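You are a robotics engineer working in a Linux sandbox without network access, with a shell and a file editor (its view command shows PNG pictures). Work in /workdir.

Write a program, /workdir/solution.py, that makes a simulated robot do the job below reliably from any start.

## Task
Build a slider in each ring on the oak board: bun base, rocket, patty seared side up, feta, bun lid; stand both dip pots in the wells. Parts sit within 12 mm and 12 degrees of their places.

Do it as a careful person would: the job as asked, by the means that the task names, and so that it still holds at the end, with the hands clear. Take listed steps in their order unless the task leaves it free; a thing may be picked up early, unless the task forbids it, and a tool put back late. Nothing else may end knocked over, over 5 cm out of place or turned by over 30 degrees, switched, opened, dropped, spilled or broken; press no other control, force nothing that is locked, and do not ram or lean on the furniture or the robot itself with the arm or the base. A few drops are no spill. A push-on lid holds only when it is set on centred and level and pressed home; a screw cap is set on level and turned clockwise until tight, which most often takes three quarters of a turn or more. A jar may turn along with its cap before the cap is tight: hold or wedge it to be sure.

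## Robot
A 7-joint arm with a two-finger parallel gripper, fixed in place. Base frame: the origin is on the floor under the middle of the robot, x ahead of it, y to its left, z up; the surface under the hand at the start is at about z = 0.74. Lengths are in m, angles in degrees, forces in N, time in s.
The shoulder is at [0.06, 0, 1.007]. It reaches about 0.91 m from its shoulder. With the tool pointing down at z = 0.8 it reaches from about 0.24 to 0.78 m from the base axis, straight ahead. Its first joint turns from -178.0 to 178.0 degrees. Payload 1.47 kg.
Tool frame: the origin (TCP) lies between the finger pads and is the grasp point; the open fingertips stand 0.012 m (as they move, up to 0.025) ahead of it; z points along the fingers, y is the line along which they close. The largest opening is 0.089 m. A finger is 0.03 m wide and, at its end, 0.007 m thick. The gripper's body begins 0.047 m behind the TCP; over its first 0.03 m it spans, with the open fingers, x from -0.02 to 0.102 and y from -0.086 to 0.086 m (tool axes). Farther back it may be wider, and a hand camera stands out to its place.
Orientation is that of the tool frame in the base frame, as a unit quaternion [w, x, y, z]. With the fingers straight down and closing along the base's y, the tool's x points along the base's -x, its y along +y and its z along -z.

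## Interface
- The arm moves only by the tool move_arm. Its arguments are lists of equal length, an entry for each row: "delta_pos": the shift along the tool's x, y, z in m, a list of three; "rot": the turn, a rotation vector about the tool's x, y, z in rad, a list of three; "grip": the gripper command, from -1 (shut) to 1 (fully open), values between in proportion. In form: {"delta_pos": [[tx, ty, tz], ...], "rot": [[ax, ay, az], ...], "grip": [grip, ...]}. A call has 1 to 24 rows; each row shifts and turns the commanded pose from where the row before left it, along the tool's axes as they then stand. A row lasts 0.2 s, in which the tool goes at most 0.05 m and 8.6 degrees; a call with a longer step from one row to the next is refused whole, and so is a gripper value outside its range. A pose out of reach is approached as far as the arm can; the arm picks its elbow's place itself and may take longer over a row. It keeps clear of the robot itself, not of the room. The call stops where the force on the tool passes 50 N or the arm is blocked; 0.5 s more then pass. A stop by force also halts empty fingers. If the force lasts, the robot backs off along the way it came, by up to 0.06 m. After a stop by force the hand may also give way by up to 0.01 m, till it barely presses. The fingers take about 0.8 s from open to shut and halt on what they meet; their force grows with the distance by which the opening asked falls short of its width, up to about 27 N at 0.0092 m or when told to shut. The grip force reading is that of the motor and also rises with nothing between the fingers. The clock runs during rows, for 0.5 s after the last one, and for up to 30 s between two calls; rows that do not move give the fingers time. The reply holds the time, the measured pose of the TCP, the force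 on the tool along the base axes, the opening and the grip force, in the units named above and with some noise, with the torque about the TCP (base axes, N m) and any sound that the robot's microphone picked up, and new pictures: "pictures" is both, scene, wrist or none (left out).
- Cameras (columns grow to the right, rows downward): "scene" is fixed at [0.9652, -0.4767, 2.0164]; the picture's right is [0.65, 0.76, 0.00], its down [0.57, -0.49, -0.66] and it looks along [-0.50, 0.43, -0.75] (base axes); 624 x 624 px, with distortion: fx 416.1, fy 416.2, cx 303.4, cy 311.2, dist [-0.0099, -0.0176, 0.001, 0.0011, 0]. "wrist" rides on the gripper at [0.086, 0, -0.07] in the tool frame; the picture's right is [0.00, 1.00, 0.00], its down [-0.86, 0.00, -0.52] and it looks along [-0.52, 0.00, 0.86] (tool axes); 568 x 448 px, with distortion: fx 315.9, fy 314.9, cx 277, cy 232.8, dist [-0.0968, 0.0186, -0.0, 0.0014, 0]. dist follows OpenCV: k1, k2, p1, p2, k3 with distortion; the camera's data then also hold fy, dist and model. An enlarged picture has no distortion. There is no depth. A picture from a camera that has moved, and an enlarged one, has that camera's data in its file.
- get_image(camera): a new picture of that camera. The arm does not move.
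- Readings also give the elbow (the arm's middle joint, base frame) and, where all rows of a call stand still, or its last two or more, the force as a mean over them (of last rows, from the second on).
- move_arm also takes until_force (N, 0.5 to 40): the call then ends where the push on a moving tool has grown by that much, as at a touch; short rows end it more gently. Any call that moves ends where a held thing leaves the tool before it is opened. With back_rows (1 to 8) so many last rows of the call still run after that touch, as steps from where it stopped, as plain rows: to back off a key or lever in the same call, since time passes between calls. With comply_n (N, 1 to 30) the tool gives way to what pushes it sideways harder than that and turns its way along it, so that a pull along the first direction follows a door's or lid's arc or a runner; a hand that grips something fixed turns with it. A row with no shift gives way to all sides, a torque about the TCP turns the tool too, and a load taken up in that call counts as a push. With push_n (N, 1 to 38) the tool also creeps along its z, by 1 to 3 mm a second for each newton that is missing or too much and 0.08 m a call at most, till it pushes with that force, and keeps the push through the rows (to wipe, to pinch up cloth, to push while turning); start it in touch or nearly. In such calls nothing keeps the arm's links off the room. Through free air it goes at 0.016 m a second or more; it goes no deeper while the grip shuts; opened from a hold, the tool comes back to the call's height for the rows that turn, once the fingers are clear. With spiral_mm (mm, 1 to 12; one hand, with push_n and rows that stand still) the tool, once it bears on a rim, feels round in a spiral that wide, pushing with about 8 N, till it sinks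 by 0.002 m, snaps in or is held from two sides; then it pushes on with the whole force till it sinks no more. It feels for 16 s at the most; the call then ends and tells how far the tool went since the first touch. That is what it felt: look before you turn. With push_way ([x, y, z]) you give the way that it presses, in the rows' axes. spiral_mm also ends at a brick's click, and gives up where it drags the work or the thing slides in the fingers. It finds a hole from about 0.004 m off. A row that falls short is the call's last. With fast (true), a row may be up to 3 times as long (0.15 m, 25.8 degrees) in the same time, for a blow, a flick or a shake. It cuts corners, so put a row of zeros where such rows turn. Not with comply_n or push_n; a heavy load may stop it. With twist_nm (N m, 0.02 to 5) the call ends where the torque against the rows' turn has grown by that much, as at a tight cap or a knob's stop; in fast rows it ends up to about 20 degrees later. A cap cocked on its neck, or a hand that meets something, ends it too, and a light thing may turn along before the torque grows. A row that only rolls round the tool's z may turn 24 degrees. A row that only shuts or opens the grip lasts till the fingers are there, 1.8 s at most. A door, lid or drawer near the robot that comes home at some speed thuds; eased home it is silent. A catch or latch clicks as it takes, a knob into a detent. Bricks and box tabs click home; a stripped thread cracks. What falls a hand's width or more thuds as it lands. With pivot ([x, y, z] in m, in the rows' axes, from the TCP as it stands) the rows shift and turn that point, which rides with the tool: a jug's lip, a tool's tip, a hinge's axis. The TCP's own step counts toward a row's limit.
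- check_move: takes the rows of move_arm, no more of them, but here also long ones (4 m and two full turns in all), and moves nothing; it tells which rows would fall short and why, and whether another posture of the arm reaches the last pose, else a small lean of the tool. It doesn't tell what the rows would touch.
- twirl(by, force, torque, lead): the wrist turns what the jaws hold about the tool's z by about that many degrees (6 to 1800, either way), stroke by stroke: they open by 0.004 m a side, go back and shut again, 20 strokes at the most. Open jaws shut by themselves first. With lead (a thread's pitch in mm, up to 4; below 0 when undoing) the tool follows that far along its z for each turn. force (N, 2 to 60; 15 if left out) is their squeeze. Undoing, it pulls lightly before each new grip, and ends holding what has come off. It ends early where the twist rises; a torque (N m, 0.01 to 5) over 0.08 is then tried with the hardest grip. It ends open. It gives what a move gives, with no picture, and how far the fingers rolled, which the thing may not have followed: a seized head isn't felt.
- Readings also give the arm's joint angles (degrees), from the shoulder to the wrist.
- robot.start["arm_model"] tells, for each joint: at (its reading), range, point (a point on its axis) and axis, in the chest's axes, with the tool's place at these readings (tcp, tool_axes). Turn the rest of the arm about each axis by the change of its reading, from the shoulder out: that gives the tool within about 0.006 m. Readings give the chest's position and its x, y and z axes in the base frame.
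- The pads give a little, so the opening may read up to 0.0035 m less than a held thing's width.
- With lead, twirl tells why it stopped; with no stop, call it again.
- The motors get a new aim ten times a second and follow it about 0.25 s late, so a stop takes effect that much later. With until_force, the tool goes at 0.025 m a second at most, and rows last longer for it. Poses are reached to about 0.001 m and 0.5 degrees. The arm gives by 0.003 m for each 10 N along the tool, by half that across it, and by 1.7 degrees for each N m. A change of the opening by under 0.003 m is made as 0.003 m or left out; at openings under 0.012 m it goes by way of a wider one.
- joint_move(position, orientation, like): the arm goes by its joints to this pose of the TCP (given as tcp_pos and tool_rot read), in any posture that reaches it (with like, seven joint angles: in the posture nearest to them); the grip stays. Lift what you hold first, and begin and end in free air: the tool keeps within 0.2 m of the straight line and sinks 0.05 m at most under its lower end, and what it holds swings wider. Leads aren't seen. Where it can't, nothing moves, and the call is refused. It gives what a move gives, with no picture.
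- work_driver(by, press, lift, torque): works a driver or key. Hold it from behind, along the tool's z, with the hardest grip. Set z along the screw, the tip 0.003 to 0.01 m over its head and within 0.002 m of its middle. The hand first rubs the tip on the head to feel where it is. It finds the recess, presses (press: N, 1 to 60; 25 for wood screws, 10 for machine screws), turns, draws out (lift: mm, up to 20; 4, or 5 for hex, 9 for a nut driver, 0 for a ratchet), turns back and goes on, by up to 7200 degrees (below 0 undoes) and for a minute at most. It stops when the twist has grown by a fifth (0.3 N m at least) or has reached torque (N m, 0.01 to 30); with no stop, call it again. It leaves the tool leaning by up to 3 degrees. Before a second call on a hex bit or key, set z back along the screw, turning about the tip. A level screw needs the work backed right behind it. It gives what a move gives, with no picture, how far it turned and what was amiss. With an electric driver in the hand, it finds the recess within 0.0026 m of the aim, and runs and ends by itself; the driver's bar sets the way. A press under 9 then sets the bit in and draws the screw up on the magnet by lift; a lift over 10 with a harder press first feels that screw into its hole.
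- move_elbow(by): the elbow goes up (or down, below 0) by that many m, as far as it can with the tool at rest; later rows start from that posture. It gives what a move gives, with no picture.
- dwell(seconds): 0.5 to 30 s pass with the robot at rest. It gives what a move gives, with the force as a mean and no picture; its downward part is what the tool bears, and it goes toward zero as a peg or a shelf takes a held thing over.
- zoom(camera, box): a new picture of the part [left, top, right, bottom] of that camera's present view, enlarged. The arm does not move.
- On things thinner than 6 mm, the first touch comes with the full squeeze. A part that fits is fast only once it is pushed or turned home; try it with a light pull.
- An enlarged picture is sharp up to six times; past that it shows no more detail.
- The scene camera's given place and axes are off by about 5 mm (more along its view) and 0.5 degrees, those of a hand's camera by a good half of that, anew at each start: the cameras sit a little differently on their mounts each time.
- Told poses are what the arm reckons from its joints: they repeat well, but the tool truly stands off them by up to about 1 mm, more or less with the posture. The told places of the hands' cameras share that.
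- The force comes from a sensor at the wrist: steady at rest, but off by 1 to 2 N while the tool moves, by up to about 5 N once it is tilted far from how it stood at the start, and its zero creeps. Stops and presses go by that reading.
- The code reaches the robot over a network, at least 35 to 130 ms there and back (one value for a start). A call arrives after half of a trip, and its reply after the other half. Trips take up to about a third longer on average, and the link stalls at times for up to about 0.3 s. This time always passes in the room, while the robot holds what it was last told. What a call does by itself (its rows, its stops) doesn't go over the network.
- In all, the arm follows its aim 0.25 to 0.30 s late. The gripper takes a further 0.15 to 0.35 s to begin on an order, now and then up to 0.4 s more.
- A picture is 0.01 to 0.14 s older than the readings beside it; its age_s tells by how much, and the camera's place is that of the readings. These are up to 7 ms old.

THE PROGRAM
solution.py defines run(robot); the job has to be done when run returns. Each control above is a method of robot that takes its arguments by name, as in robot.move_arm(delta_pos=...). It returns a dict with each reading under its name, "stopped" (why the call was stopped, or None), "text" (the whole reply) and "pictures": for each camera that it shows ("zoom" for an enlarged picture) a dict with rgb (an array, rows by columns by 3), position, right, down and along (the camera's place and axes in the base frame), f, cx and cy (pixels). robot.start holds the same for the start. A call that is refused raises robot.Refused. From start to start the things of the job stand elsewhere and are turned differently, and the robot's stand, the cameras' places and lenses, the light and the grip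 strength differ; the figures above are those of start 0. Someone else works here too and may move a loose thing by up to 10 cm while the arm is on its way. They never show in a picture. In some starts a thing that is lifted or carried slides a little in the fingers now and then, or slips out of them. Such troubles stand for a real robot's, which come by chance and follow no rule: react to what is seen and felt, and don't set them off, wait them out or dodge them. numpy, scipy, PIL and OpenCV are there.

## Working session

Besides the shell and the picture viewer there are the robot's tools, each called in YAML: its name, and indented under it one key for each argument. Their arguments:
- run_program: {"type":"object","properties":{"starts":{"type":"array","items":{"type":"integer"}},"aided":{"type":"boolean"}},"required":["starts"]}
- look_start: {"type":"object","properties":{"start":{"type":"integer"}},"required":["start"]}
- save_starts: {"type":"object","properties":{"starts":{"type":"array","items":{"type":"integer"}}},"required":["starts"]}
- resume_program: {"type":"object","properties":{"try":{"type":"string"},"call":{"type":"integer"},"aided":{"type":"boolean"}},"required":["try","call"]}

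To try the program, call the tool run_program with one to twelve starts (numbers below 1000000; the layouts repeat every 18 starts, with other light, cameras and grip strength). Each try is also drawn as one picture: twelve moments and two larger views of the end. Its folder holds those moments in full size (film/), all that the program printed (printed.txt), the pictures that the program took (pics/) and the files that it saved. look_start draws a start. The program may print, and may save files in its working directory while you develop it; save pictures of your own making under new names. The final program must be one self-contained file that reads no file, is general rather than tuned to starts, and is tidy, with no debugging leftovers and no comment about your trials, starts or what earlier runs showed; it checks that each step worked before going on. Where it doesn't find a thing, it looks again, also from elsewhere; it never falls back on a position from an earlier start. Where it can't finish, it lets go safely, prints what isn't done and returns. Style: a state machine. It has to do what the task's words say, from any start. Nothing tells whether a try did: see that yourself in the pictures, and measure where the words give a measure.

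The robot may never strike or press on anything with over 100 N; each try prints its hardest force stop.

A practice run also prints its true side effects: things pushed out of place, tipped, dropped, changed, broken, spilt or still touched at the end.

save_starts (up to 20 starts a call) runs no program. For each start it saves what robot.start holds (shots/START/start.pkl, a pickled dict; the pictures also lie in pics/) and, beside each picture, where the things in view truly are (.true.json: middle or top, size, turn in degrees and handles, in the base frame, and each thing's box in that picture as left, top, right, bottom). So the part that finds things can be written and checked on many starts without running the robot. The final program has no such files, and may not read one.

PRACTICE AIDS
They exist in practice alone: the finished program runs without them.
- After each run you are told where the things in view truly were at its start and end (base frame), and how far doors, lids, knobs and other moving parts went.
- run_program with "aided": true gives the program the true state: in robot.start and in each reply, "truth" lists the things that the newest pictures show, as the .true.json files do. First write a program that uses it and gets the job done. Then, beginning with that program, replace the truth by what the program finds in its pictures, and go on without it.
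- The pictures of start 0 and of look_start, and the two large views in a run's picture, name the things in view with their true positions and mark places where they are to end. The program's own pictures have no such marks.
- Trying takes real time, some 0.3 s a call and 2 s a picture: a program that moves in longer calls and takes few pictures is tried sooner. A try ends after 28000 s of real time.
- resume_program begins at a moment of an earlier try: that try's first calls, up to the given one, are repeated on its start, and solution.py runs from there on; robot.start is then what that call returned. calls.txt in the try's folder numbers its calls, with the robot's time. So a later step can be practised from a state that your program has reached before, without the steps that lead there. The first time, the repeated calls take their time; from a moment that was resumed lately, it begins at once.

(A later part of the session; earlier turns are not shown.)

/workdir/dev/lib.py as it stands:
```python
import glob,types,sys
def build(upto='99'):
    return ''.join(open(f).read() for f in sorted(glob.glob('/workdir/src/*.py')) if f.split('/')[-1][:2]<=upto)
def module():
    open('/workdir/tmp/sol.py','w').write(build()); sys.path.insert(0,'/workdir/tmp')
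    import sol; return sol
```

```bash
cd /workdir && cat src/35_colour* src/40_board* src/50_parts*
```

```text
def shades(rgb):
    """Paleness, redness and brightness on a log scale, where light and exposure only shift them."""
    level = np.log(cv2.GaussianBlur(rgb.astype(np.float32), (0, 0), 0.8) + 6)
    red, blue = level[..., 0] - level[..., 1], level[..., 2] - level[..., 1]
    return np.stack([0.93 * blue - 0.37 * red, 0.93 * red + 0.37 * blue, level[..., 1]], -1)


def wood_shade(views):
    """The table's shade, which fills most of an overview and stands for the light's colour."""
    seen = np.concatenate([shades(view.rgb)[view.clear > 0.5] for view in views])
    return np.median(seen[(np.abs(seen[:, 0] + 0.55) < 0.35) & (seen[:, 1] > -0.1) & (seen[:, 2] > 4)], 0)


def label_colours(view, wood):
    """Give each pixel of the view the likeliest colour of the palette."""
    shade = shades(view.rgb) - wood
    table = np.array(list(PALETTE.values()), np.float32)[:, :, None, None]
    cost = ((shade[..., 0] - table[:, 0]) / table[:, 3]) ** 2 + ((shade[..., 1] - table[:, 1]) / table[:, 4]) ** 2
    light = shade[..., 2] - table[:, 2]
    ground = [light[colour][(cost[colour] < 3) & (view.clear > 0.5)] for colour in GROUND]
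    light -= np.percentile(np.concatenate(ground + [[0.0]]), 55)
    cost += (light / np.where(light < 0, table[:, 5], table[:, 6])) ** 2
    labels = (cost + 2 * np.log(table[:, 3] * table[:, 4])).argmin(0)
    view.labels = np.where(cost.min(0) < 25, labels, OTHER).astype(np.uint8)


# ---------------------------------------------------------------------------------------- board and mats

@dataclass
class Slab:
    """A rectangular board or mat that lies on the table."""
    middle: np.ndarray
    yaw: float
    top: float
    size: tuple = BOARD_SIZE

    def place(self, local):
        return self.middle + np.asarray(local) @ turn2(self.yaw).T

    def covers(self, xy, margin=0.0):
        local = (xy[..., :2] - self.middle) @ turn2(self.yaw)
        return (np.abs(local) <= np.array(self.size) / 2 + margin).all(-1)


def colour_share(views, points, colour, heights):
    """Of the views that show bare ground at these places, the share that shows this colour; else NaN."""
    hits, looks = np.zeros((2,) + points.shape[:2], np.float32)
    for view in views:
        pixels = [view.project(at_height(points, z)) for z in heights]
        hits += np.min([sample(view.mask([colour]) * view.clear, p) for p in pixels], 0)
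        looks += np.min([sample(view.mask(GROUND) * view.clear, p) for p in pixels], 0)
    return np.where(looks > 0.5, hits / np.maximum(looks, 0.5), np.nan)


def largest_blob(mask):
    """Indices of the cells of the largest connected patch."""
    count, labels, stats, _ = cv2.connectedComponentsWithStats(mask.astype(np.uint8))
    return np.argwhere(labels == 1 + stats[1:, cv2.CC_STAT_AREA].argmax()) if count > 1 else np.zeros((0, 2), int)


def find_mat(views, colour, level):
    """The mat of this colour, or None."""
    grid, top = Grid(MAP_BOX, 0.002), level + MAT_THICK
    cells = largest_blob(opened(colour_share(views, grid.points(), colour, (level, top)) > 0.5, 3))
    if len(cells) * grid.cell ** 2 < 0.01:
        return None
    middle, size, yaw = cv2.minAreaRect(cells.astype(np.float32))
    return Slab(grid.place(middle), yaw, top, tuple((np.array(size) + 1) * grid.cell))


def find_board(views, top):
    """The best oak rectangle of the board's size, turned so that the rings lie right, or None."""
    grid, best = Grid(MAP_BOX, 0.004), (0.0, None)
    votes = np.nan_to_num(colour_share(views, grid.points(), OAK, (top,)) - 0.5).astype(np.float32)
    offsets = (np.stack(np.indices((101, 101)), -1) - 50) * grid.cell
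    for yaw in range(0, 180, 2):
        slab = Slab(np.zeros(2), yaw, top)
        kernel = 2.0 * slab.covers(offsets) - slab.covers(offsets, 0.02)
        _, score, _, index = cv2.minMaxLoc(cv2.filter2D(votes, -1, kernel / np.abs(kernel).sum()))
        if score > best[0]:
            best = (score, Slab(grid.place(index[::-1]), yaw, top))
    if best[0] < 0.2:
        return None
    return max((best[1], replace(best[1], yaw=best[1].yaw - 180)), key=lambda board: sum(
        len(ring_line(view, centre, top, 0.010)[1]) for view in views for centre in board.place(RINGS)))


def radial_profiles(view, centre, z, radii):
    """Brightness along the spokes of a level circle, and which spokes are in view."""
    pixels = view.project(at_height(centre + SPOKES[:, None] * radii[None, :, None], z))
    return cv2.GaussianBlur(sample(view.grey, pixels), (7, 1), 1.5), sample(view.clear, pixels).min(1) > 0.99


def ring_line(view, centre, z, reach):
    """The spokes on which a ring's dark line shows within reach of its place, and how far out of place."""
    step, side = 0.00025, 10
    offsets = np.arange(-reach - side * step, reach + (side + 0.5) * step, step)
    profile, seen = radial_profiles(view, centre, z, RING_RADIUS + offsets)
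    inner, middle, outer = profile[:, :-2 * side], profile[:, side:-side], profile[:, 2 * side:]
    best = (inner + outer - 2 * middle).argmax(1)
    depth = (np.minimum(inner, outer) - middle)[np.arange(len(best)), best]
    good = seen & (depth > 0.04) & (best > 0) & (best < middle.shape[1] - 1)
    return SPOKES[good], offsets[best[good] + side]


def well_rim(view, centre, z, reach):
    """The spokes on which a well's rim shows within reach of its place, and how far out of place."""
    offsets = np.arange(-reach, reach + 1e-6, 0.00025)
    profile, seen = radial_profiles(view, centre, z, WELL_RADIUS + offsets)
    rise = np.gradient(profile, axis=1)
    best = rise.argmax(1)
    good = seen & (rise.max(1) > 0.01) & (best > 0) & (best < len(offsets) - 1)
    return SPOKES[good], offsets[best[good]]


def fit_shift(spokes, offsets, rough):
    """The shift of a circle that best explains its edge's offsets, and the misfit that is left."""
    terms, x = at_height(spokes, 1.0), np.zeros(3)
    for width in (8, 4, 2, 1, 1, 1):
        weights = 1 / (1 + ((offsets - terms @ x) / (width * rough)) ** 2) ** 2
        x = np.linalg.solve(terms.T * weights @ terms + np.diag([0.1, 0.1, 2.0]), terms.T * weights @ offsets)
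    return x[:2], offsets - spokes @ x[:2]


def board_in_place(view, board):
    """Whether a close view shows the rings, or else the rings and the wells together, where they are expected."""
    rings, wells = ([trace(view, centre, board.top, 0.004) for centre in board.place(places)]
                    for trace, places in ((ring_line, RINGS), (well_rim, WELLS)))
    misfits = [fit_shift(*map(np.concatenate, zip(*traces)), 0.0005)[1] for traces in (rings, rings + wells)]
    return any((np.abs(misfit) < 0.0008).sum() >= max(8, len(misfit) / 2) for misfit in misfits)


def calibrate(views, board, mount, mount_doubt, top_doubt):
    """Fit the camera's mount and the board's pose to the rings. Returns both, or None for a poor fit."""
    x = np.concatenate([mount, board.middle, [board.yaw, board.top]])
    expected = x.copy()
    spread = np.array([mount_doubt] * 3 + [2 * mount_doubt] * 3 + [1e3] * 3 + [top_doubt])

    def errors(x, lines):
        centres = Slab(x[6:8], x[8], x[9]).place(RINGS)
        for view in views:
            view.aim(x[:6])
        misfit = [np.linalg.norm(view.on_plane(sights, x[9]) - centres[ring], axis=1) - RING_RADIUS
                  for view, ring, sights in lines]
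        return np.concatenate(misfit + [0.001 * (x - expected) / spread])

    for reach in (0.012, 0.004, 0.002):
        lines = []
        for view in views:
            for ring, centre in enumerate(board.place(RINGS)):
                spokes, offsets = ring_line(view, centre, board.top, reach)
                if len(offsets) >= 8:
                    points = at_height(centre + spokes * (RING_RADIUS + offsets)[:, None], board.top)
                    lines.append((view, ring, view.sights(view.project(points))))
        if sum(len(line[2]) for line in lines) < 100:
            return None
        x = least_squares(errors, x, loss="soft_l1", f_scale=reach / 4, x_scale=[1] * 8 + [500, 1], args=(lines,)).x
        misfit = np.median(np.abs(errors(x, lines)))
        board = Slab(x[6:8], x[8], x[9])
    return (x[:6], board) if misfit < 0.001 else None


# ---------------------------------------------------------------------------------------- the parts

@dataclass(eq=False)
class Part:
    kind: Kind
    foot: np.ndarray        # the middle of its underside
    axes: np.ndarray = field(default_factory=lambda: np.eye(3))
    tumbled: bool = False   # it has fallen and does not lie plainly on its underside

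    def point(self, local):
        return self.foot + np.asarray(local) @ self.axes.T

    def centre(self):
        return self.point(self.kind.height / 2 * UP)

    def tilt(self):
        return tilt_of(self.axes[:, 2])

    def turned_over(self):
        return Part(self.kind, self.point(self.kind.height * UP), self.axes * [-1, 1, -1], True)

    def in_frame(self, pose):
        return replace(self, foot=(self.foot - pose[0]) @ pose[1], axes=pose[1].T @ self.axes)

    def carried_by(self, pose):
        return replace(self, foot=pose[0] + pose[1] @ self.foot, axes=pose[1] @ self.axes)

    def body(self, margin=0.0):
        """Points round its lower and its upper edge."""
        ring = circle(16) * (self.kind.radius + margin)
        return self.point(np.vstack([at_height(ring, 0.0), at_height(ring, self.kind.height)]))

    def lowest(self):
        """The height of its lowest point, allowing for its rounded edges."""
        return self.body()[:, 2].min() + 0.15 * self.kind.height * abs(np.sin(np.radians(2 * self.tilt())))

    def tops(self, xy, margin):
        """The height of its upper face over these places, and zero beside it."""
        middle, normal = self.point(self.kind.height * UP), self.axes[:, 2]
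        over = np.linalg.norm(xy - self.centre()[:2], axis=-1) < self.kind.radius + margin
        top = self.body()[:, 2].max() if self.tumbled else middle[2] - (xy - middle[:2]) @ normal[:2] / normal[2]
        return np.where(over, top, 0.0)


def face_share(views, part, colours, height):
    """The share of these colours on the part's cross-section at this height, in the views from its top's side."""
    points = part.point(at_height(circle(16)[:, None] * [[0.005], [0.010], [0.015]], height))
    hits = looks = 0.0
    for view in views:
        pixels = view.project(points)
        weight = sample(view.clear, pixels) * max(0.0, unit(view.place - part.foot) @ part.axes[:, 2]) ** 2
        hits, looks = hits + (sample(view.mask(colours), pixels) * weight).sum(), looks + weight.sum()
    return hits / max(looks, 3.0)


def shows_underside(views, part):
    """Whether the face that is taken for its top is its underside."""
    return face_share(views, part, part.kind.underside, part.kind.height) > 0.33


def edge_pixels(view, part, circles, offsets, sunk=False):
    """Pixels along the spokes, across the edge that the view has of these circles (heights and radii).

    That is the outermost one on each spoke, or the innermost for what is seen through an opening."""
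    eye = (view.place - part.foot) @ part.axes
    heights, radii = np.array(circles).T
    extent = (radii - (SPOKES @ eye[:2])[:, None]) / (eye[2] - heights)
    edge = (-extent if sunk else extent).argmax(1)
    spokes = SPOKES[:, None] * (radii[edge, None] + offsets)[..., None]
    return view.project(part.point(at_height(spokes, heights[edge, None])))


def best_edges(score, clear, offsets):
    """The spokes with a best place in plain view, that place on each, and the number of spokes in view."""
    best, middle = score.argmax(1), len(offsets) // 2
    around = np.clip(best[:, None] + np.arange(-3, 5), 0, len(offsets) - 1)
    good = (best > 1) & (best < len(offsets) - 3) & (np.take_along_axis(clear, around, 1).min(1) > 0.99)
    seen = good | (clear[:, middle - 4:middle + 5].min(1) > 0.99)
    return SPOKES[good], (offsets[best[good]] + offsets[best[good] + 1]) / 2, int(seen.sum())


def with_shade(colours):
    """The hand's shade greys what is white and browns the crumb."""
    return colours + (GREY,) * (WHITE in colours) + (TOAST,) * (CRUMB in colours)


def colour_edge(view, part, reach, colours=None):
    """Where the part's colour ends, as offsets from its expected edge."""
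    offsets = np.linspace(-reach, reach, 49)
    pixels = edge_pixels(view, part, part.kind.outline, offsets)
    clear, inside = sample(view.clear, pixels), sample(view.mask(colours or part.kind.colours), pixels)
    return best_edges(np.cumsum((2 * inside - 1) * clear, 1), clear, offsets)


def close_edge(view, part, reach):
    """The same for a close view. There a dip ends in a dark line, inside the glint on its pot's rim."""
    if part.kind is not POT:
        return colour_edge(view, part, reach, with_shade(part.kind.colours))
    offsets = np.arange(-reach, reach, 0.0003)
    pixels = edge_pixels(view, part, POT.outline + (POT_MOUTH,), offsets, sunk=True)
    clear, inside = sample(view.clear, pixels), sample(view.mask(with_shade(POT.colours)), pixels)
    rise = np.diff(cv2.GaussianBlur(sample(view.grey, pixels), (7, 1), 1.5), axis=1)
    after_glint = cv2.dilate(rise.clip(0), np.ones((1, 12), np.uint8), anchor=(11, 0))
    dip_before = cv2.erode(inside, np.ones((1, 16), np.uint8), anchor=(15, 0))
    fall = (-rise - after_glint) * np.roll(dip_before, 6, 1)[:, :-1] * clear[:, 1:]
    return best_edges(fall * (fall > 0.012), clear, offsets)


def fit_part(views, part, trace, reach):
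    """The part, shifted in its own plane to fit the views, and how well it fits, from 0 to 1."""
    pixel = np.mean([view.place[2] - part.foot[2] for view in views]) / views[0].matrix[0, 0]
    rough = np.hypot(part.kind.rough, pixel)
    for narrowed in (reach, 0.008):
        spokes, offsets, seen = zip(*(trace(view, part, narrowed) for view in views))
        shift, misfit = fit_shift(np.vstack(spokes), np.concatenate(offsets), rough)
        part = replace(part, foot=part.point([*shift, 0.0]))
    return part, float(np.exp(-0.5 * (misfit / rough) ** 2).sum() / max(sum(seen), len(SPOKES) / 2))


def fit_close(view, part, reach):
    """The same for one close view, with the hand's shade allowed for or not, whichever fits better."""
    traces = (close_edge,) if part.kind is POT else (close_edge, colour_edge)
    return max((fit_part([view], part, trace, reach) for trace in traces), key=lambda result: result[1])


def rounded_disc(kind):
    """What shows in a kind's colours: the height of its middle, its radius, half its thickness, its edge's radius.

    Of a pot that is the dip. The rim hides some of it, which counts as a thickness below zero."""
    if kind is POT:
        return 0.0325, 0.0225, -0.003, 0.0
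    return kind.height / 2, kind.outline[0][1], kind.height / 2, 0.4 * kind.height


def silhouette_fits(views, kind, middles, normals):
    """For each of these poses, how well the kind's colours just fill its silhouette, up to 1."""
    _, radius, half, edge = rounded_disc(kind)
    sizes = np.array([0.35, 0.65, 0.86, 1.15, 1.35])
    spots, inner = (circle(16) * sizes[:, None, None]).reshape(-1, 2), np.repeat(sizes < 1, 16)
    hits, looks = np.zeros((2, len(middles), len(spots)))
    for view in views:
        sight = unit(middles - view.place)
        facing = -(sight * normals).sum(1, keepdims=True)
        long = unit(np.cross(sight, normals) + 1e-9)
        short = edge + (radius - edge) * np.abs(facing) + (half - edge) * np.sqrt(1.001 - facing ** 2)
        pixels = view.project(middles[:, None] + spots @ np.stack([radius * long, short * np.cross(sight, long)], 1))
        in_sight = facing > 0.2 if kind is POT else 1.0
        hits += in_sight * sample(view.mask(kind.colours + kind.underside) * view.clear, pixels)
        looks += in_sight * sample(view.clear, pixels)
    inside, outside = (hits[:, side].sum(1) / np.maximum(looks[:, side].sum(1), 12) for side in (inner, ~inner))
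    return inside - outside


def fit_silhouette(views, part, shift, swing):
    """The part, moved by about shift and its axis by about swing to fill its silhouette best, and that fit."""
    height, random = rounded_disc(part.kind)[0], np.random.default_rng(0)
    best = np.concatenate([part.point(height * UP), part.axes[:, 2]])[None]
    spread = np.append(np.broadcast_to(shift, 3), [swing] * 3)
    for scale in 0.8 ** np.arange(12):
        varied = best[random.integers(len(best), size=400)] + scale * spread * random.normal(size=(400, 6))
        poses = np.vstack([best, varied])
        poses[:, 3:] = unit(poses[:, 3:])
        fits = silhouette_fits(views, part.kind, poses[:, :3], poses[:, 3:])
        best = poses[np.argsort(-fits)[:20]]
    middle, normal = best[0, :3], best[0, 3:]
    return Part(part.kind, middle - height * normal, frame_on(normal), True), float(fits.max())


def colour_spots(views, colours, radius, z, floor):
    """Places in the arm's range where a view shows a patch of these colours with some bare ground round it."""
    grid, spots = Grid(MAP_BOX, 0.004), []
    reach = np.hypot(*(np.indices((25, 25)) - 12)) * grid.cell / radius
    inner, outer = (ring / ring.sum() for ring in (reach < 0.9, (reach > 1.25) & (reach < 1.7)))
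    for view in views:
        pixels = view.project(at_height(grid.points(), z))
        colour, ground = (sample(view.mask(which) * view.clear, pixels) for which in (colours, GROUND))
        score = cv2.filter2D(colour, -1, inner - 1.5 * outer) * (cv2.filter2D(ground, -1, outer) > 0.35)
        for xy in map(grid.place, peaks(score, floor, 7)):
            if apart(xy, SHOULDER) < MAX_RANGE and all(apart(xy, other) > 0.015 for other in spots):
                spots.append(xy)
    return spots
```

```bash
cd /workdir && cat src/55_table* src/60_plan*
```

```text
# ---------------------------------------------------------------------------------------- the table

@dataclass(eq=False)
class Seat:
    """A ring or a well, what belongs there from the bottom up, and what is there."""
    name: str
    local: np.ndarray
    wanted: tuple
    depth: float = 0.0
    parts: list = field(default_factory=list)

    def missing(self):
        return self.wanted[len(self.parts):]

    def next_layer(self):
        return self, len(self.parts)

    def pose(self, board, layer):
        z = board.top - self.depth + sum(kind.height for kind in self.wanted[:layer])
        return Part(self.wanted[layer], at_height(board.place(self.local), z))


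class Table:
    """What stands where: the board, the mats, the parts and whatever else an overview shows."""

    def __init__(self, views, board, seats, mishaps=()):
        self.board, self.seats = board, seats
        self.level = board.top - BOARD_THICK
        self.mats = {colour: mat for colour in (BLUE, YELLOW) if (mat := find_mat(views, colour, self.level))}
        self.loose = self.find_parts(views)
        for kind in KINDS:
            self.add_tumbled(views, kind, [place for other, place in mishaps if other is kind])
        self.grid = Grid(MAP_BOX, 0.004)
        self.surface, self.foreign = self.map_rest(views)

    def placed(self):
        return [part for seat in self.seats for part in seat.parts]

    def wanted(self, kind):
        return sum(kind in seat.missing() for seat in self.seats)

    def unexplained(self, views, parts):
        """The views without the colours of these parts and of the tops of the stacks."""
        return [view.apart_from([seat.parts[-1] for seat in self.seats if seat.parts] + parts) for view in views]

    def map_rest(self, views):
        """Rasters of the table's extent and of the tops of the foreign things on it."""
        points = self.grid.points()
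        pixels = [view.project(at_height(points, self.level)) for view in views]
        ground, cloth = (np.max([sample(view.mask(colours) * view.clear, p) for view, p in zip(views, pixels)], 0) > 0.5
                         for colours in (GROUND, (CLOTH,)))
        hull = cv2.convexHull(largest_blob(opened(ground, 3))[:, ::-1].astype(np.int32))
        surface = cv2.fillConvexPoly(np.zeros(self.grid.shape, np.uint8), hull, 1)
        known = ground | (self.heights(points, self.loose + self.placed(), 0.015) > self.heights(points, [], 0.015))
        other = cv2.erode(surface, disc(2)) * ~known
        tall, low = (cv2.dilate(opened(mask, 3), disc(3)) for mask in (other * ~cloth, other))
        return surface > 0, self.level + np.maximum(FOREIGN_HEIGHT * tall, CLOTH_HEIGHT * low)

    def heights(self, xy, parts, margin=0.0):
        """The height of the table, the slabs and these parts, all widened by margin, at these places."""
        xy = xy[..., :2]
        z = np.full(xy.shape[:-1], self.level)
        for slab in (*self.mats.values(), self.board):
            z = np.where(slab.covers(xy, margin), np.maximum(z, slab.top), z)
        for well in self.board.place(WELLS):
            z = z - WELL_DEPTH * (np.linalg.norm(xy - well, axis=-1) < WELL_RADIUS - margin)
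        for part in parts:
            z = np.maximum(z, part.tops(xy, margin))
        return z

    def rest(self, kind, xy, margin=0.0):
        """The pose in which a part comes to rest with its middle over this place."""
        offsets = np.vstack([circle(24) * r for r in np.linspace(0.001, kind.foot_radius, 16)])
        z = self.heights(xy + offsets, self.placed(), margin)
        slope, level = np.zeros(2), z.max()
        if z.min() < level:
            *slope, level = linprog([0, 0, 1], -at_height(offsets, 1.0), -z, bounds=(None, None)).x
        return Part(kind, at_height(xy, level), frame_on(unit(np.append(np.negative(slope), 1.0))))

    def may_stand_askew(self, pot):
        return self.board.covers(pot.foot) or max(pot.tilt(), self.rest(POT, pot.foot[:2], 0.008).tilt()) > 2

    def locate(self, views, kind, xy):
        """The loose part of this kind that the views show near this place, and how well it fits.

        Near an edge it may lie flat or tilted: of the poses that would be at rest, the best fit counts."""
        part, fit = fit_part(views, Part(kind, at_height(xy, self.heights(xy, self.placed()))), colour_edge, 0.016)
        if fit < NO_FIT:
            return part, fit
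        guesses, options = [], []
        for margin in (0.0, -0.1 * kind.height, 0.15 * kind.height, 0.3 * kind.height):
            guess = self.rest(kind, part.foot[:2], margin)
            if all(abs(guess.tilt() - other.tilt()) > 3 for other in guesses):
                guesses.append(guess)
                fitted, fit = fit_part(views, guess, colour_edge, 0.016)
                steady = self.rest(kind, fitted.foot[:2])
                options.append((fit * (1.0 if abs(steady.tilt() - fitted.tilt()) < 6 else 0.85), fit, fitted))
        _, fit, part = max(options, key=lambda option: option[0])
        return part, fit

    def spots(self, views, kind, colours, floor):
        """Where a part of this kind may be: at patches of these colours, and on the stacks."""
        z = self.level + MAT_THICK + kind.outline[-1][0]
        stacks = [seat.parts[-1].foot[:2] for seat in self.seats if seat.parts and not seat.depth]
        return colour_spots(views, colours, kind.radius, z, floor) + stacks

    def find_parts(self, views, known=()):
        """The wanted parts that the views show lying on their undersides, besides the known ones."""
        views, parts = self.unexplained(views, list(known)), []
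        found = [self.locate(views, kind, xy) for kind in KINDS if self.wanted(kind)
                 for xy in self.spots(views, kind, kind.colours[:1], 0.45)]
        for part, fit in sorted(found, key=lambda entry: -entry[1]):
            if fit > GOOD_FIT and fit_part(views, part, colour_edge, 0.008)[1] > GOOD_FIT:
                parts.append(part)
                views = [view.apart_from([part]) for view in views]
        return parts

    def add_tumbled(self, views, kind, mishaps):
        """Look in all poses for parts of this kind that are lacking or in doubt, best near these places."""
        doubted = [part for part in self.loose if part.kind is kind and self.in_doubt(views, part, mishaps)]
        self.loose = [part for part in self.loose if part not in doubted]
        lacking = self.wanted(kind) - sum(part.kind is kind for part in self.loose)
        if lacking <= 0:
            return
        rest, found = self.unexplained(views, self.loose), []
        for xy in self.spots(rest, kind, kind.colours + kind.underside, 0.25):
            guess = Part(kind, at_height(xy, self.heights(xy, self.placed()) + 0.005))
            part, fit = fit_silhouette([view for view in rest if view.sees(guess.foot)], guess, 0.012, 1.0)
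            found.append((fit - min([apart(part.foot, place) for place in mishaps] + [0.25]), fit, part))
        found = [self.settle(rest, part, fit) for score, fit, part in sorted(found, key=lambda entry: -entry[0])
                 if score > GOOD_FIT and apart(part.foot, SHOULDER) < MAX_RANGE]
        for part in found + [part for part in doubted if not shows_underside(views, part)]:
            if lacking and all(apart(part.foot, other.foot) > kind.radius for other in self.loose if other.kind is kind):
                self.loose.append(part)
                lacking -= 1

    @staticmethod
    def in_doubt(views, part, mishaps):
        """The more has gone wrong near a part, the better it has to fit."""
        count = sum(apart(part.foot, place) < NEARBY for place in mishaps)
        return shows_underside(views, part) or fit_part(views, part, colour_edge, 0.008)[1] < GOOD_FIT + 0.14 * count

    def settle(self, views, part, fit):
        """Correct a fitted silhouette: it lies plainly at rest if that fits as well, and one face is its top."""
        if part.kind is POT:
            return replace(part, tumbled=part.tilt() > 40)
        guess = self.rest(part.kind, part.centre()[:2])
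        plain, plain_fit = fit_silhouette(views, guess, 0.003, 0.0)
        if plain_fit > fit - 0.1 and -0.007 < plain.foot[2] - guess.foot[2] < 0.013 and guess.tilt() < 30:
            part = replace(guess, foot=at_height(plain.foot, guess.foot[2]))
        elif part.tilt() > 90:
            part = part.turned_over()
        return part.turned_over() if shows_underside(views, part) else part

    def confirm(self, view, part, least_fit):
        """Whether a close view shows the part about where the map has it; if so the map takes that place."""
        if part.tumbled:
            seen, fit = fit_silhouette([view], part, (0.003, 0.003, 0.0), 0.0)
        else:
            seen, fit = fit_close(view, part, 0.016)
        found = fit > least_fit and apart(seen.foot, part.foot) < 0.008
        if found:
            part.foot = seen.foot
        return found

    def as_mapped(self, view, target):
        """Whether a close view shows the parts and the mats round this part as the map has them."""
        in_view = view.behind([part.body() for part in self.placed()])
        near = [part for part in self.loose if part is not target and apart(part.foot, target.foot) < NEARBY]
        if not all([self.confirm(view, part, POOR_FIT) for part in near if in_view.sees(part.body(0.004)) > 0.9]):
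            return False
        points = self.grid.points()
        for colour, mat in self.mats.items():
            share = colour_share([view], points, colour, (mat.top,))
            wrong = (share < 0.5) & mat.covers(points, -0.006) | (share > 0.5) & ~mat.covers(points, 0.012)
            if opened(wrong, 2).sum() * self.grid.cell ** 2 > 0.0008:
                return False
        return not any(apart(part.foot, target.foot) < NEARBY for part in self.find_parts([view], self.loose))

    def free_spots(self, part, room):
        """Level places with about this much room round them to set the part down, the handiest first."""
        points = self.grid.points()
        others = [other for other in self.loose if other is not part]
        z = np.maximum(self.heights(points, others), self.foreign).astype(np.float32)
        usable = self.surface & ~self.board.covers(points, 0.02) & (z < self.level + 1.5 * MAT_THICK)
        level = cv2.dilate(z, disc(room / 0.007)) == cv2.erode(z, disc(room / 0.007))
        around = cv2.distanceTransform(usable.astype(np.uint8), cv2.DIST_L2, 3) * self.grid.cell
        reach = np.linalg.norm(points - SHOULDER[:2], axis=-1)
        cost = (np.linalg.norm(points - part.foot[:2], axis=-1) + 3 * np.maximum(np.abs(reach - 0.5) - 0.12, 0)
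                + 5 * np.maximum(room - around, 0) + 10 * ~(level & usable))
        return [self.rest(part.kind, self.grid.place(index)) for index in peaks(-cost.astype(np.float32), -5, 15)[:12]]


# ---------------------------------------------------------------------------------------- planning
# A pose of the tool is a pair: the TCP's position and the tool's axes.

def raised(pose, by):
    return pose[0] + by * UP, pose[1]


def posture(pose):
    """The joint angles that reach a pose with the elbow up, and the span from shoulder to wrist."""
    position, rotation = pose
    along = rotation[:, 2]
    flange = position - WRIST_BACK * along - SHOULDER
    forearm = unit(at_height(flange, 0.0))
    for _ in range(4):
        side = unit(forearm - along * (forearm @ along))
        wrist = flange - WRIST_SIDE * side
        span, out, swing = np.linalg.norm(wrist), np.hypot(*wrist[:2]), np.arctan2(wrist[1], wrist[0])
        corner = np.arccos(np.clip((UPPER_ARM ** 2 + span ** 2 - FOREARM ** 2) / (2 * UPPER_ARM * span), -1, 1))
        upper = np.arctan2(out, wrist[2]) - corner
        pitch = np.arctan2(out - UPPER_ARM * np.sin(upper), UPPER_ARM * np.cos(upper) - wrist[2]) - FOREARM_KINK
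        forearm = np.array([np.sin(pitch) * np.cos(swing), np.sin(pitch) * np.sin(swing), -np.cos(pitch)])
    across, hinge = np.array([-np.sin(swing), np.cos(swing), 0.0]), np.cross(forearm, along)
    shoulder = upper - UPPER_ARM_KINK
    return np.degrees([swing, shoulder, 0.0, np.pi - pitch - shoulder,
                       np.arctan2(np.cross(across, hinge) @ forearm, across @ hinge), np.arccos(forearm @ along),
                       np.arctan2(-side @ rotation[:, 1], side @ rotation[:, 0])]), span


def strain(pose):
    """A cost that grows as the arm nears its full stretch, its joints' limits or a straight wrist."""
    (swing, _, _, elbow, roll, bend, spin), span = posture(pose)
    if span > 0.645 or elbow > 180 or bend < 12 or max(abs(roll), abs(spin)) > 160 or abs(swing) > 120:
        return np.inf
    near = np.maximum([(span - 0.615) / 0.015, (32 - bend) / 8, (elbow - 165) / 8], 0)
    return float(near @ near + (spin / 90) ** 2 + (roll / 70) ** 2)


def look_pose(point, distance, yaw, lean):
    """A pose that centres the point in the picture, as near to this yaw and lean as is easy."""
    options = []
    for other_yaw in yaw + np.array([0, -20, 20, -40, 40]):
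        for other_lean in range(0, 42, 5):
            rotation = tool_rotation(other_yaw, other_lean)
            pose = point - rotation @ (CAMERA_AT + distance * CAMERA_ALONG), rotation
            options.append((strain(pose) + abs(other_yaw - yaw) / 10 + abs(other_lean - lean) / 5, pose))
    return min(options, key=lambda option: option[0])[1]


@lru_cache
def hand_points(*openings):
    """Points on the hand in the tool frame, with the fingers at each of these openings."""
    fingers = [box_points(low, high, 0.008) for opening in openings for low, high in finger_boxes(opening)]
    return np.vstack(fingers + [box_points(low, high, max(0.02, -0.15 * high[2])) for low, high in HAND_BOXES])


def make_hold(kind, lean):
    """A part in the tool frame, gripped with the fingers leaning against it by this angle."""
    axes = tool_rotation(0, lean).T
    behind = np.clip(0.25 * kind.height / np.tan(np.radians(max(lean, 1))), 0.005, PAD_HALF * np.cos(np.radians(lean)))
    lowest_corner = np.array([-PAD_HALF, 0.0, tip_ahead(kind.ask)])
    return Part(kind, lowest_corner - axes @ [-behind, 0.0, kind.tip_gap], axes)


def squared_up(hold):
    """A part in the tool frame, once the closing fingers have centred it and turned it square to themselves."""
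    normal, across = unit(hold.axes[:, 2] * [1, 0, 1]), np.array([0.0, -1.0, 0.0])
    return replace(hold, foot=hold.centre() * [1, 0, 1] - hold.kind.height / 2 * normal,
                   axes=np.stack([np.cross(across, normal), across, normal], 1))


def holding_poses(hold, part):
    """The poses of the tool, all round, at which a held part is where this one is."""
    for yaw in azimuth(part.foot) + YAWS:
        rotation = part.axes @ turn("z", yaw) @ hold.axes.T
        yield part.foot - rotation @ hold.foot, rotation


def roomy_poses(table, poses, kind, others, opening, most_lift):
    """Costs and poses of those that the arm reaches and that leave the hand room, lifted a little if need be."""
    points = hand_points(kind.ask, (kind.ask + opening) / 2, opening)
    for pose in poses:
        cost = max(strain(pose), strain(raised(pose, HOVER)))
        if np.isfinite(cost):
            at = pose[0] + points @ pose[1].T
            near = [other for other in others if apart(other.foot, pose[0]) < 0.3]
            lift, graze = (max(0.0, (table.heights(at, near, margin) + 0.001 - at[:, 2]).max())
                           for margin in (0.003, 0.010))
            foreign = (table.grid.read(table.foreign, at) > at[:, 2]).mean()
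            if lift <= most_lift:
                cost += 1500 * lift + 200 * min(graze, 0.012) + 60 * foreign + 4 * (foreign > 0)
                yield cost, raised(pose, lift)


def cheapest(options):
    return min(options, key=lambda option: option[0], default=None)


def plan_release(table, hold, goal, others, near):
    """The cost and the pose of the best way to set a held part down at its goal, or None."""
    poses = tipping_poses(hold, goal) if hold.tumbled else holding_poses(hold, goal)
    return cheapest((cost + angle_between(pose[1], near) / 180, pose) for cost, pose in
                    roomy_poses(table, poses, hold.kind, others, hold.kind.loose_opening(), 0.002))


def plan_grip(table, part, goal, near=None):
    """The cost, pose and opening of the best grip that also allows to set the part down, or None."""
    kind, options = part.kind, []
    others = [other for other in table.loose + table.placed() if other is not part]
    slope = max((table.rest(kind, part.foot[:2], margin).axes[:, 2] for margin in (-0.005, 0.0, 0.005)), key=tilt_of)
    for lean in (0, 10, 20, 27, 34, 41, 48):
        if options and lean / 8 > cheapest(options)[0]:
            break
        hold = make_hold(kind, lean)
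        release = plan_release(table, hold, goal, others, tool_rotation(azimuth(goal.foot), lean))
        for room, penalty in ((0.012, 0.0), (0.006, 1.5)) if release else ():
            opening = 2 * (kind.radius + room)
            for cost, pose in roomy_poses(table, holding_poses(hold, part), kind, others, opening, 0.35 * kind.height):
                cost += penalty + lean / 8 + release[0] / 2 + 15 * abs(pose[1][:2, 1] @ slope[:2])
                options.append((cost + (angle_between(pose[1], near) / 15 if near is not None else 0), pose, opening))
    return cheapest(options)


def tipping_lean(hold):
    """The hand's lean for letting go of a tumbled part, and the part's tilt then.

    It is set as upright as can be if it falls upright from there; if not, flat on its back to be turned next."""
    tilts = {lean: tilt_of(tool_rotation(0, lean) @ hold.axes[:, 2]) for lean in range(LEANS[0], LEANS[1] + 1)}
    lean = (min if min(tilts.values()) <= TIPS_UPRIGHT else max)(tilts, key=tilts.get)
    return lean, tilts[lean]


def tipping_poses(hold, goal):
    """The poses of the tool, all round, at which a held part that had tumbled touches down at this goal."""
    lean, _ = tipping_lean(hold)
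    for yaw in azimuth(goal.foot) + YAWS:
        held = hold.carried_by((np.zeros(3), rotation := tool_rotation(yaw, lean)))
        yield goal.foot - at_height(held.centre(), held.lowest()), rotation


def righting_grips(table, part, others, opening, lean):
    """Costs and poses of grips across a part's tilt: the best from either side at this lean."""
    rotations = [tool_rotation(yaw, lean) for yaw in azimuth(part.foot) + YAWS]
    poses = [(part.centre() - (tip_ahead(part.kind.ask) - 0.010) * rotation[:, 2], rotation)
             for rotation in rotations if abs(rotation[:, 1] @ part.axes[:, 2]) < 0.22]
    sides = {}
    for cost, pose in roomy_poses(table, poses, part.kind, others, opening, 0.014):
        side = np.cross(pose[1][:, 1], UP) @ part.axes[:, 2] > 0
        sides.setdefault(side, []).append((cost + 10 * abs(pose[1][:, 1] @ part.axes[:, 2]), pose))
    return [cheapest(options) for options in sides.values()]


def plan_righting(table, part, goals):
    """The goal and the grip for a tumbled part, which a swing of the hand rights, or None.

    The goal must have room for a second swing. Grips that need just one come first."""
    opening, grips = 2 * (part.kind.radius + 0.012), []
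    others = [other for other in table.loose + table.placed() if other is not part]
    goals = [goal for goal in goals if righting_grips(table, goal, others, opening, LEANS[1])]
    for lean in range(LEANS[1], -31, -10):
        for cost, pose in righting_grips(table, part, others, opening, lean):
            tilt = tipping_lean(part.in_frame(pose))[1]
            grips.append((cost + (tilt / 10 if tilt <= TIPS_UPRIGHT else 100), pose, opening))
    return next(((goal, grip) for grip in sorted(grips, key=lambda grip: grip[0]) for goal in goals
                 if plan_release(table, part.in_frame(grip[1]), goal, others, grip[1][1])), None)


def sweep(start, end, early=0.0, late=0.0):
    """Poses on a line that is pulled aside early and late; the wrist turns the way round that it can go."""
    s = np.linspace(0, 1, 41)[:, None]
    positions = (1 - s) * start[0] + s * end[0] + 3 * s * (1 - s) * ((1 - s) * early + s * late)
    ends = []
    for position, rotation in (start, end):
        yaw = heading((frame_on(-rotation[:, 2]).T @ rotation)[:, 0])
        ends.append([wrap(yaw - azimuth(position)), *Rotation.from_matrix(tool_rotation(yaw).T @ rotation).as_rotvec()])
    return [(position, tool_rotation(azimuth(position) + yaw) @ Rotation.from_rotvec(tip).as_matrix())
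            for position, (yaw, *tip) in zip(positions, (1 - s) * ends[0] + s * ends[1])]


def plan_route(table, start, end, others, opening, hold=None):
    """Poses from start to end that clear everything. A held part flies low, and round things if it can."""
    points, options = hand_points(opening)[::2], []
    gaps = np.full(len(points), 0.010 if hold else 0.020)
    way = end[0] - start[0]
    aside, arrivals = np.cross(way, UP) / 2, at_height(circle(8), 0.0) * min(np.linalg.norm(way), 0.25)
    pulls = [(side * aside, side * aside) for side in (0, -1, 1)]
    if hold:
        points = np.vstack([points, hold.body(), hold.foot])
        gaps = np.pad(gaps, (0, len(points) - len(gaps)), constant_values=hold.kind.flight())
        pulls += [(side * aside, way / 3 + arrival) for side in (0, -1.5, 1.5) for arrival in arrivals]
    for early, late in pulls:
        poses = sweep(start, end, early, late)
        positions, rotations = (np.array(column) for column in zip(*poses))
        at = positions[:, None] + points @ rotations.transpose(0, 2, 1)
        tops = np.maximum(table.heights(at, others, 0.010), table.grid.read(table.foreign, at))
        z = positions[:, 2] + (tops + gaps - at[..., 2]).max(1)
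        z = z if hold else np.maximum(z, positions[:, 2])
        z[[0, -1]] = np.maximum(z[[0, -1]], positions[[0, -1], 2])
        steps = np.linalg.norm(np.diff(positions[:, :2], axis=0, prepend=positions[:1, :2]), axis=1)
        along = np.cumsum(steps + 0.0005)
        z = (z - (1.5 if hold else 0.8) * np.maximum(np.abs(along[:, None] - along) - 0.012, 0)).max(1)
        poses, climb = list(zip(at_height(positions, z), rotations)), z - positions[:, 2]
        risks = fall_risks(table, hold.kind, at[:, -1] + climb[:, None] * UP, others) if hold else 5 * climb
        options.append((steps @ (1 + risks) + 0.03 * min(max(map(strain, poses[3:-1:3])), 300), poses + [end]))
    return cheapest(options)[1]


def fall_risks(table, kind, feet, others):
    """How bad a slip would be at each of these places: from a height, onto an edge or a part, or off the table."""
    low, high = (table.heights(feet, [], margin) for margin in (-0.5 * kind.radius, kind.radius))
    onto_part = table.heights(feet, others, kind.radius + 0.005) > table.heights(feet, [], kind.radius + 0.005)
    return (100 * np.maximum(feet[:, 2] - low - 0.025, 0) + 150 * (high - low) + 4 * onto_part
            + 20 * ~table.grid.read(table.surface, feet))
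```

```bash
cd /workdir && cat src/70_arm*; cat dev/build.py dev/ed.py dev/tail.py
```

```text
# ---------------------------------------------------------------------------------------- the arm

class Arm:
    """The robot's controls in terms of poses in the base frame. A move tells whether it got through."""

    def __init__(self, robot):
        self.robot, self.ask = robot, FULL_OPENING
        self.note(robot.start)

    def note(self, reply):
        w, x, y, z = reply["tool_rot"]
        self.pose = np.array(reply["tcp_pos"], float), Rotation.from_quat([x, y, z, w]).as_matrix()
        self.opening, self.squeeze, self.joints = reply["width"], reply["gripper_force"], reply["joint angles"]
        self.jolted = "left the tool" in (reply["stopped"] or "")
        return not reply["stopped"]

    def rows(self, poses, **guard):
        """Go through the poses, a row for each."""
        poses = list(poses)
        while poses:
            (position, rotation), shifts, turns = self.pose, [], []
            while poses and len(shifts) < MAX_ROWS:
                shift = (poses[0][0] - position) @ rotation
                spin = Rotation.from_matrix(rotation.T @ poses[0][1]).as_rotvec()
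                share = 1 / max(1.0, np.linalg.norm(shift) / 0.048, np.linalg.norm(spin) / 0.14)
                position = position + rotation @ (share * shift)
                rotation = rotation @ Rotation.from_rotvec(share * spin).as_matrix()
                shifts.append((share * shift).tolist())
                turns.append((share * spin).tolist())
                if share == 1:
                    poses.pop(0)
            grip = [float(np.clip(2 * self.ask / FULL_OPENING - 1, -1, 1))] * len(shifts)
            if not self.note(self.robot.move_arm(delta_pos=shifts, rot=turns, grip=grip, **guard)):
                return False
        return True

    def glide(self, poses, step=0.045, **guard):
        """Follow a path of poses, easing in and out, with rows of at most this length."""
        poses = [self.pose] + list(poses)
        lengths = [max(np.linalg.norm(b[0] - a[0]) / step, angle_between(a[1], b[1]) / 7.5, 1e-6)
                   for a, b in zip(poses, poses[1:])]
        knots = np.concatenate([[0], np.cumsum(lengths)]) / sum(lengths)
        s = np.linspace(0, 1, int(1.5 * sum(lengths)) + 3)[1:]
        marks = np.clip(3 * s ** 2 - 2 * s ** 3, 0, knots[-1])
        positions = np.stack([np.interp(marks, knots, column) for column in np.array([p for p, _ in poses]).T], 1)
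        rotations = Slerp(knots, Rotation.from_matrix([r for _, r in poses]))(marks).as_matrix()
        return self.rows(list(zip(positions, rotations)) + [poses[-1]], **guard)

    def feel(self, pose, step, force):
        """Go straight to the pose in one call of even rows and stop at a touch."""
        count = int(np.clip(np.ceil(np.linalg.norm(pose[0] - self.pose[0]) / step), 1, MAX_ROWS))
        line = np.linspace(self.pose[0], pose[0], count + 1)[1:]
        return self.rows([(position, pose[1]) for position in line], until_force=force)

    def rise_to(self, z):
        return self.pose[0][2] >= z or self.glide([raised(self.pose, z - self.pose[0][2])])

    def jump(self, pose):
        """Go by the joints, high above the table, into the usual posture."""
        x, y, z, w = Rotation.from_matrix(pose[1]).as_quat().tolist()
        try:
            return self.note(self.robot.joint_move(position=pose[0].tolist(), orientation=[w, x, y, z],
                                                   like=posture(pose)[0].tolist()))
        except self.robot.Refused:
            return self.glide(sweep(self.pose, pose))

    def open_to(self, opening):
        self.ask = opening
        return self.rows([self.pose])

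    def grip_force(self):
        """The grip force, from three readings with the fingers at rest: they can hunt on soft food."""
        readings = [(self.opening, self.squeeze)]
        while len(readings) < 3 or len(readings) < 10 and (np.ptp(readings[-3:], axis=0) > (0.001, 2.0)).any():
            self.note(self.robot.dwell(seconds=0.5))
            readings.append((self.opening, self.squeeze))
        return float(np.median(readings[-3:], axis=0)[1])

    def close_on(self, kind):
        """Close until the force is right for this kind. The fingers only take steps of over 3 mm."""
        least, most = kind.squeeze
        ask = kind.ask
        for _ in range(5):
            self.open_to(ask)
            force = self.grip_force()
            if least <= force <= most:
                return True
            ask += 0.001 if force > most else -0.001
            self.open_to(ask + 0.008)
        return False

    def holds(self, kind):
        """Whether the fingers still press on a part of this kind."""
        least = kind.squeeze[0]
        return self.squeeze > least or self.grip_force() > least / 2

    def picture(self, mount):
        return View(self.robot.get_image(camera="wrist")["pictures"]["wrist"], self.pose, self.opening, mount)
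import sys,pickle; sys.path.insert(0,'/workdir/dev')
from lib import build
s=build()
if 'dev' in sys.argv:
    t=open('/workdir/dev/tail.py').read()
    for a in sys.argv[2:]:
        k,v=a.split('=',1)
        if k=='PRESET':   # run,call,[mishaps]
            run,n,mis=eval(v); q=[q for q in pickle.load(open('/workdir/runs/%s/shots.pkl'%run,'rb')) if q['n']<=n][-1]
            v=repr(dict(mount=q['mount'].tolist(),wood=q['wood'].tolist(),board=(q['board'][0].tolist(),float(q['board'][1]),float(q['board'][2])),seats=[len(x) for x in q['seats']],mishaps=mis))
        t=t.replace('class Spy:',k+'='+v+'\nclass Spy:')
    s+=t
compile(s,'solution.py','exec'); open('/workdir/solution.py','w').write(s); print(len(s.splitlines()),'lines')
def sub(p,a,b):
    s=open(p).read(); assert a in s,(p,a); open(p,'w').write(s.replace(a,b))
def between(p,a,b,new):
    s=open(p).read(); i=s.index(a); j=s.index(b,i); open(p,'w').write(s[:i]+new+s[j:])
H,G,V,C,B,Q,T,P,A,J=['/workdir/src/'+f+'.py' for f in '10_head 20_geom 30_view 35_colour 40_board 50_parts 55_table 60_plan 70_arm 80_job'.split()]
D='/workdir/dev/tail.py'


# ---- DEV ONLY
import pickle, time, traceback
np.set_printoptions(precision=1, suppress=True, linewidth=200)
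_N={'bun base':BASE,'bun lid':LID,'rocket tuft':ROCKET,'goat patty':PATTY,'feta slice':FETA,'dip pot':POT}
INJECT={}; LATE=1; SEED=0; PRESET=None
class Spy:
    def __init__(s,r): s.r=r; s.start=r.start; s.Refused=r.Refused; s.truth=[]; s.t=0; s.n=0; s.log=[]; s.last=r.start; s.arm_slip=False; s.rng=np.random.default_rng(int(abs(np.sum(r.start['joint angles']))*1000)+SEED)
    def __getattr__(s,name):
        def call(**k):
            slip=name=='move_arm' and s.arm_slip and len(k['grip'])>8 and 'until_force' not in k
            if slip:
                n=len(k['grip']); c=int(s.rng.integers(4,n+1)) if s.rng.random()<LATE else int(s.rng.integers(max(4,n-5),n+1)); g=k['grip'][0]; s.arm_slip=False
                k=dict(delta_pos=k['delta_pos'][:c],rot=k['rot'][:c],grip=[g]*(c-4)+[g+.014/.0445]*4); L('  INJECT row',c,'of',n)
            r=getattr(s.r,name)(**k)
            if slip: r=dict(s.r.move_arm(delta_pos=[[0,0,0]],rot=[[0,0,0]],grip=[g])); r['stopped']='injected slip'; s.n+=1; s.log.append((s.n,name,k,{}))
            s.n+=1; s.t=r.get('time_s',s.t)
            if 'tcp_pos' in r: s.last=r
            if name=='get_image': s.truth=r.get('truth') or []
            s.log.append((s.n,name,k,{a:b for a,b in r.items() if a not in('pictures','truth')}))
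            if r.get('stopped') and not ('until_force' in k and 'as was asked' in r['stopped']): L('  STOP',s.n,name,r['stopped'][:150],r.get('ft_force'))
            return r
        return call
_lines=[]
def L(*a): _lines.append(' '.join(str(x) for x in a))
class DevJob(Job):
    def true(s,part):
        c=part.point(part.kind.height/2*UP)
        ts=[t for t in s.arm.robot.truth if _N.get(t['name']) is part.kind and np.linalg.norm(t['centre']-c)<.04]
        if not ts: return 'n/a'
        t=min(ts,key=lambda t:np.linalg.norm(t['centre']-c))
        return '%s tilt %.0f/%d'%((t['centre']-c)@s.arm.pose[1]*[1,-1,-1]*1e3 if part.kind and False else (t['centre']-c)@turn('z',heading(s.arm.pose[1][:,0]))*1e3,part.tilt(),t['tilt'])
    def look(s):
        s.view=v=super().look(); r=s.arm.robot
        s.shots.append(dict(tag=s.tag,n=r.n,pic=dict(rgb=v.rgb,position=v.told_place,right=v.told_axes[:,0],down=v.told_axes[:,1],along=v.told_axes[:,2],f=v.matrix[0,0],fy=v.matrix[1,1],cx=v.matrix[0,2],cy=v.matrix[1,2],dist=v.dist),p=v.tool[0],R=v.tool[1],width=v.opening,truth=r.truth,mount=s.mount,wood=s.wood,
            board=s.board and (s.board.middle,s.board.yaw,s.board.top),hold=s.hold and (s.hold.kind.name,s.hold.foot.copy(),s.hold.axes),goal=s.goal and (s.goal.kind.name,s.goal.foot.copy()),seats=[[p.foot.copy() for p in x.parts] for x in s.seats],seat=s.seat and s.seats.index(s.seat),loose=s.table and [(p.kind.name,p.foot.copy(),p.axes) for p in s.table.loose]))
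        return v
    def step(s,state):
        r=s.arm.robot; s.tag=state.name+' '+(s.part.kind.name if s.part and state not in(State.SURVEY,State.REVIEW) else ''); n0=r.n
        h0=s.hold and s.held(); f0=s.hold and s.hold.foot.copy()
        r.arm_slip=state is State.CARRY and bool(s.seat) and r.rng.random()<INJECT.get(s.part.kind.name,0)
        nxt=super().step(state); o=''; r.arm_slip=False
        if state is State.SURVEY and s.table:
            o='%s mount %s %s top %.1f seats %s'%(dict(Counter(p.kind.name for p in s.table.loose)),s.mount[:3]*1e3,np.degrees(s.mount[3:])*10,s.board.top*1e3,[len(x.parts) for x in s.seats])
            o+=''.join(' TUMBLED %s %s tilt %.0f'%(p.kind.name,p.centre()*1e3,p.tilt()) for p in s.table.loose if p.tumbled)
            odd={(t['name'],tuple(t['centre']),t['tilt']) for q in s.shots if q['n']>n0 for t in q['truth'] if t['name'] in _N and t['tilt']>24}; o+=' TRULY %s'%odd if odd else ''
            for t in r.truth:
                if t['name'].startswith('oak'): o+=' board err %s %.1f'%((s.board.middle-t['centre'][:2])*1e3,wrap(s.board.yaw-t['yaw']))
        if state is State.CHOOSE and nxt is State.APPROACH: o='%s at %s -> %s'%(s.part.kind.name,s.part.foot*1e3,s.seat and s.seat.name)
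        if state is State.APPROACH and nxt is State.GRIP: o='err %s cost %.1f lean %.0f op %.0f J %s'%(s.true(s.part),s.grip[0],tilt_of(-s.part.axes.T@s.grip[1][1][:,2]),s.grip[2]*1e3,np.round(s.arm.joints))
        if state is State.GRIP and s.shots[-1]['n']>n0 and not s.part.tumbled: q=fit_close(s.view,s.part,.016); L('  over: fit %.2f'%q[1],(q[0].foot-s.part.foot)*1e3)
        if state is State.GRIP: o='ask %.1f w %.1f gf %s calls %d'%(s.arm.ask*1e3,s.arm.opening*1e3,s.arm.squeeze,r.n-n0)+(' hold %s'%(s.hold.foot*1e3) if s.hold else '')
        if state is State.CARRY: o='gf %s J %s'%(s.arm.squeeze,np.round(s.arm.joints))
        if state is State.AIM: q=fit_close(s.view,h0,.016); o='true %s seen %.1f fit %.2f'%(s.true(h0),(q[0].foot-h0.foot)@h0.axes[:,0]*1e3,q[1])+(' BOARD DOUBT' if s.stale else '')
        if state is State.SET_DOWN:
            q=[x[3] for x in r.log if x[0]>n0 and 'until_force' in x[2]][-1]; o='at %s F %s %s'%((q['tcp_pos']-s.release[0])*1e3,q['ft_force'],'touch' if q['stopped'] else '')
        if state is State.CHECK and s.seat:
            o='true %s'%s.true(s.goal)+(' seen %s'%((s.seat.parts[-1].foot-s.goal.foot)[:2]@turn2(heading(s.arm.pose[1][:,0]))*1e3) if s.seat.parts and s.seat.parts[-1].kind is s.goal.kind else ' NOT SEATED')
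        L('%d %.0fs %s>%s'%(r.n,r.t,state.name,nxt.name),o)
        if nxt in (State.RECOVER,State.SURVEY) and state is not State.RECOVER or nxt is state or state is State.AIM and nxt is State.CARRY: s.events.append('%d:%s>%s(%s)'%(r.n,state.name,nxt.name,s.part and s.part.kind.name))
        return nxt
def run(robot):
    j=DevJob(Spy(robot)); j.shots=[]; j.events=[]; j.tag=''
    if PRESET:
        j.mount=np.array(PRESET['mount']); j.wood=np.array(PRESET['wood']); j.board=Slab(np.array(PRESET['board'][0]),*PRESET['board'][1:])
        for x,c in zip(j.seats,PRESET['seats']): x.parts=[x.pose(j.board,i) for i in range(c)]
        j.table=Table.__new__(Table); j.table.seats=j.seats; j.table.loose=[]; j.arm.ask=j.arm.opening
        j.mishaps=[({k.name:k for k in KINDS}[a],np.array(b)) for a,b in PRESET['mishaps']]
    try: j.run()
    except Exception: print(traceback.format_exc()[-900:])
    open('log.txt','w').write('\n'.join(_lines)+'\n'); pickle.dump(j.shots,open('shots.pkl','wb')); pickle.dump(j.arm.robot.log,open('calls.pkl','wb'))
    print('t %.0f calls %d'%(j.arm.robot.t,j.arm.robot.n),j.events)
```

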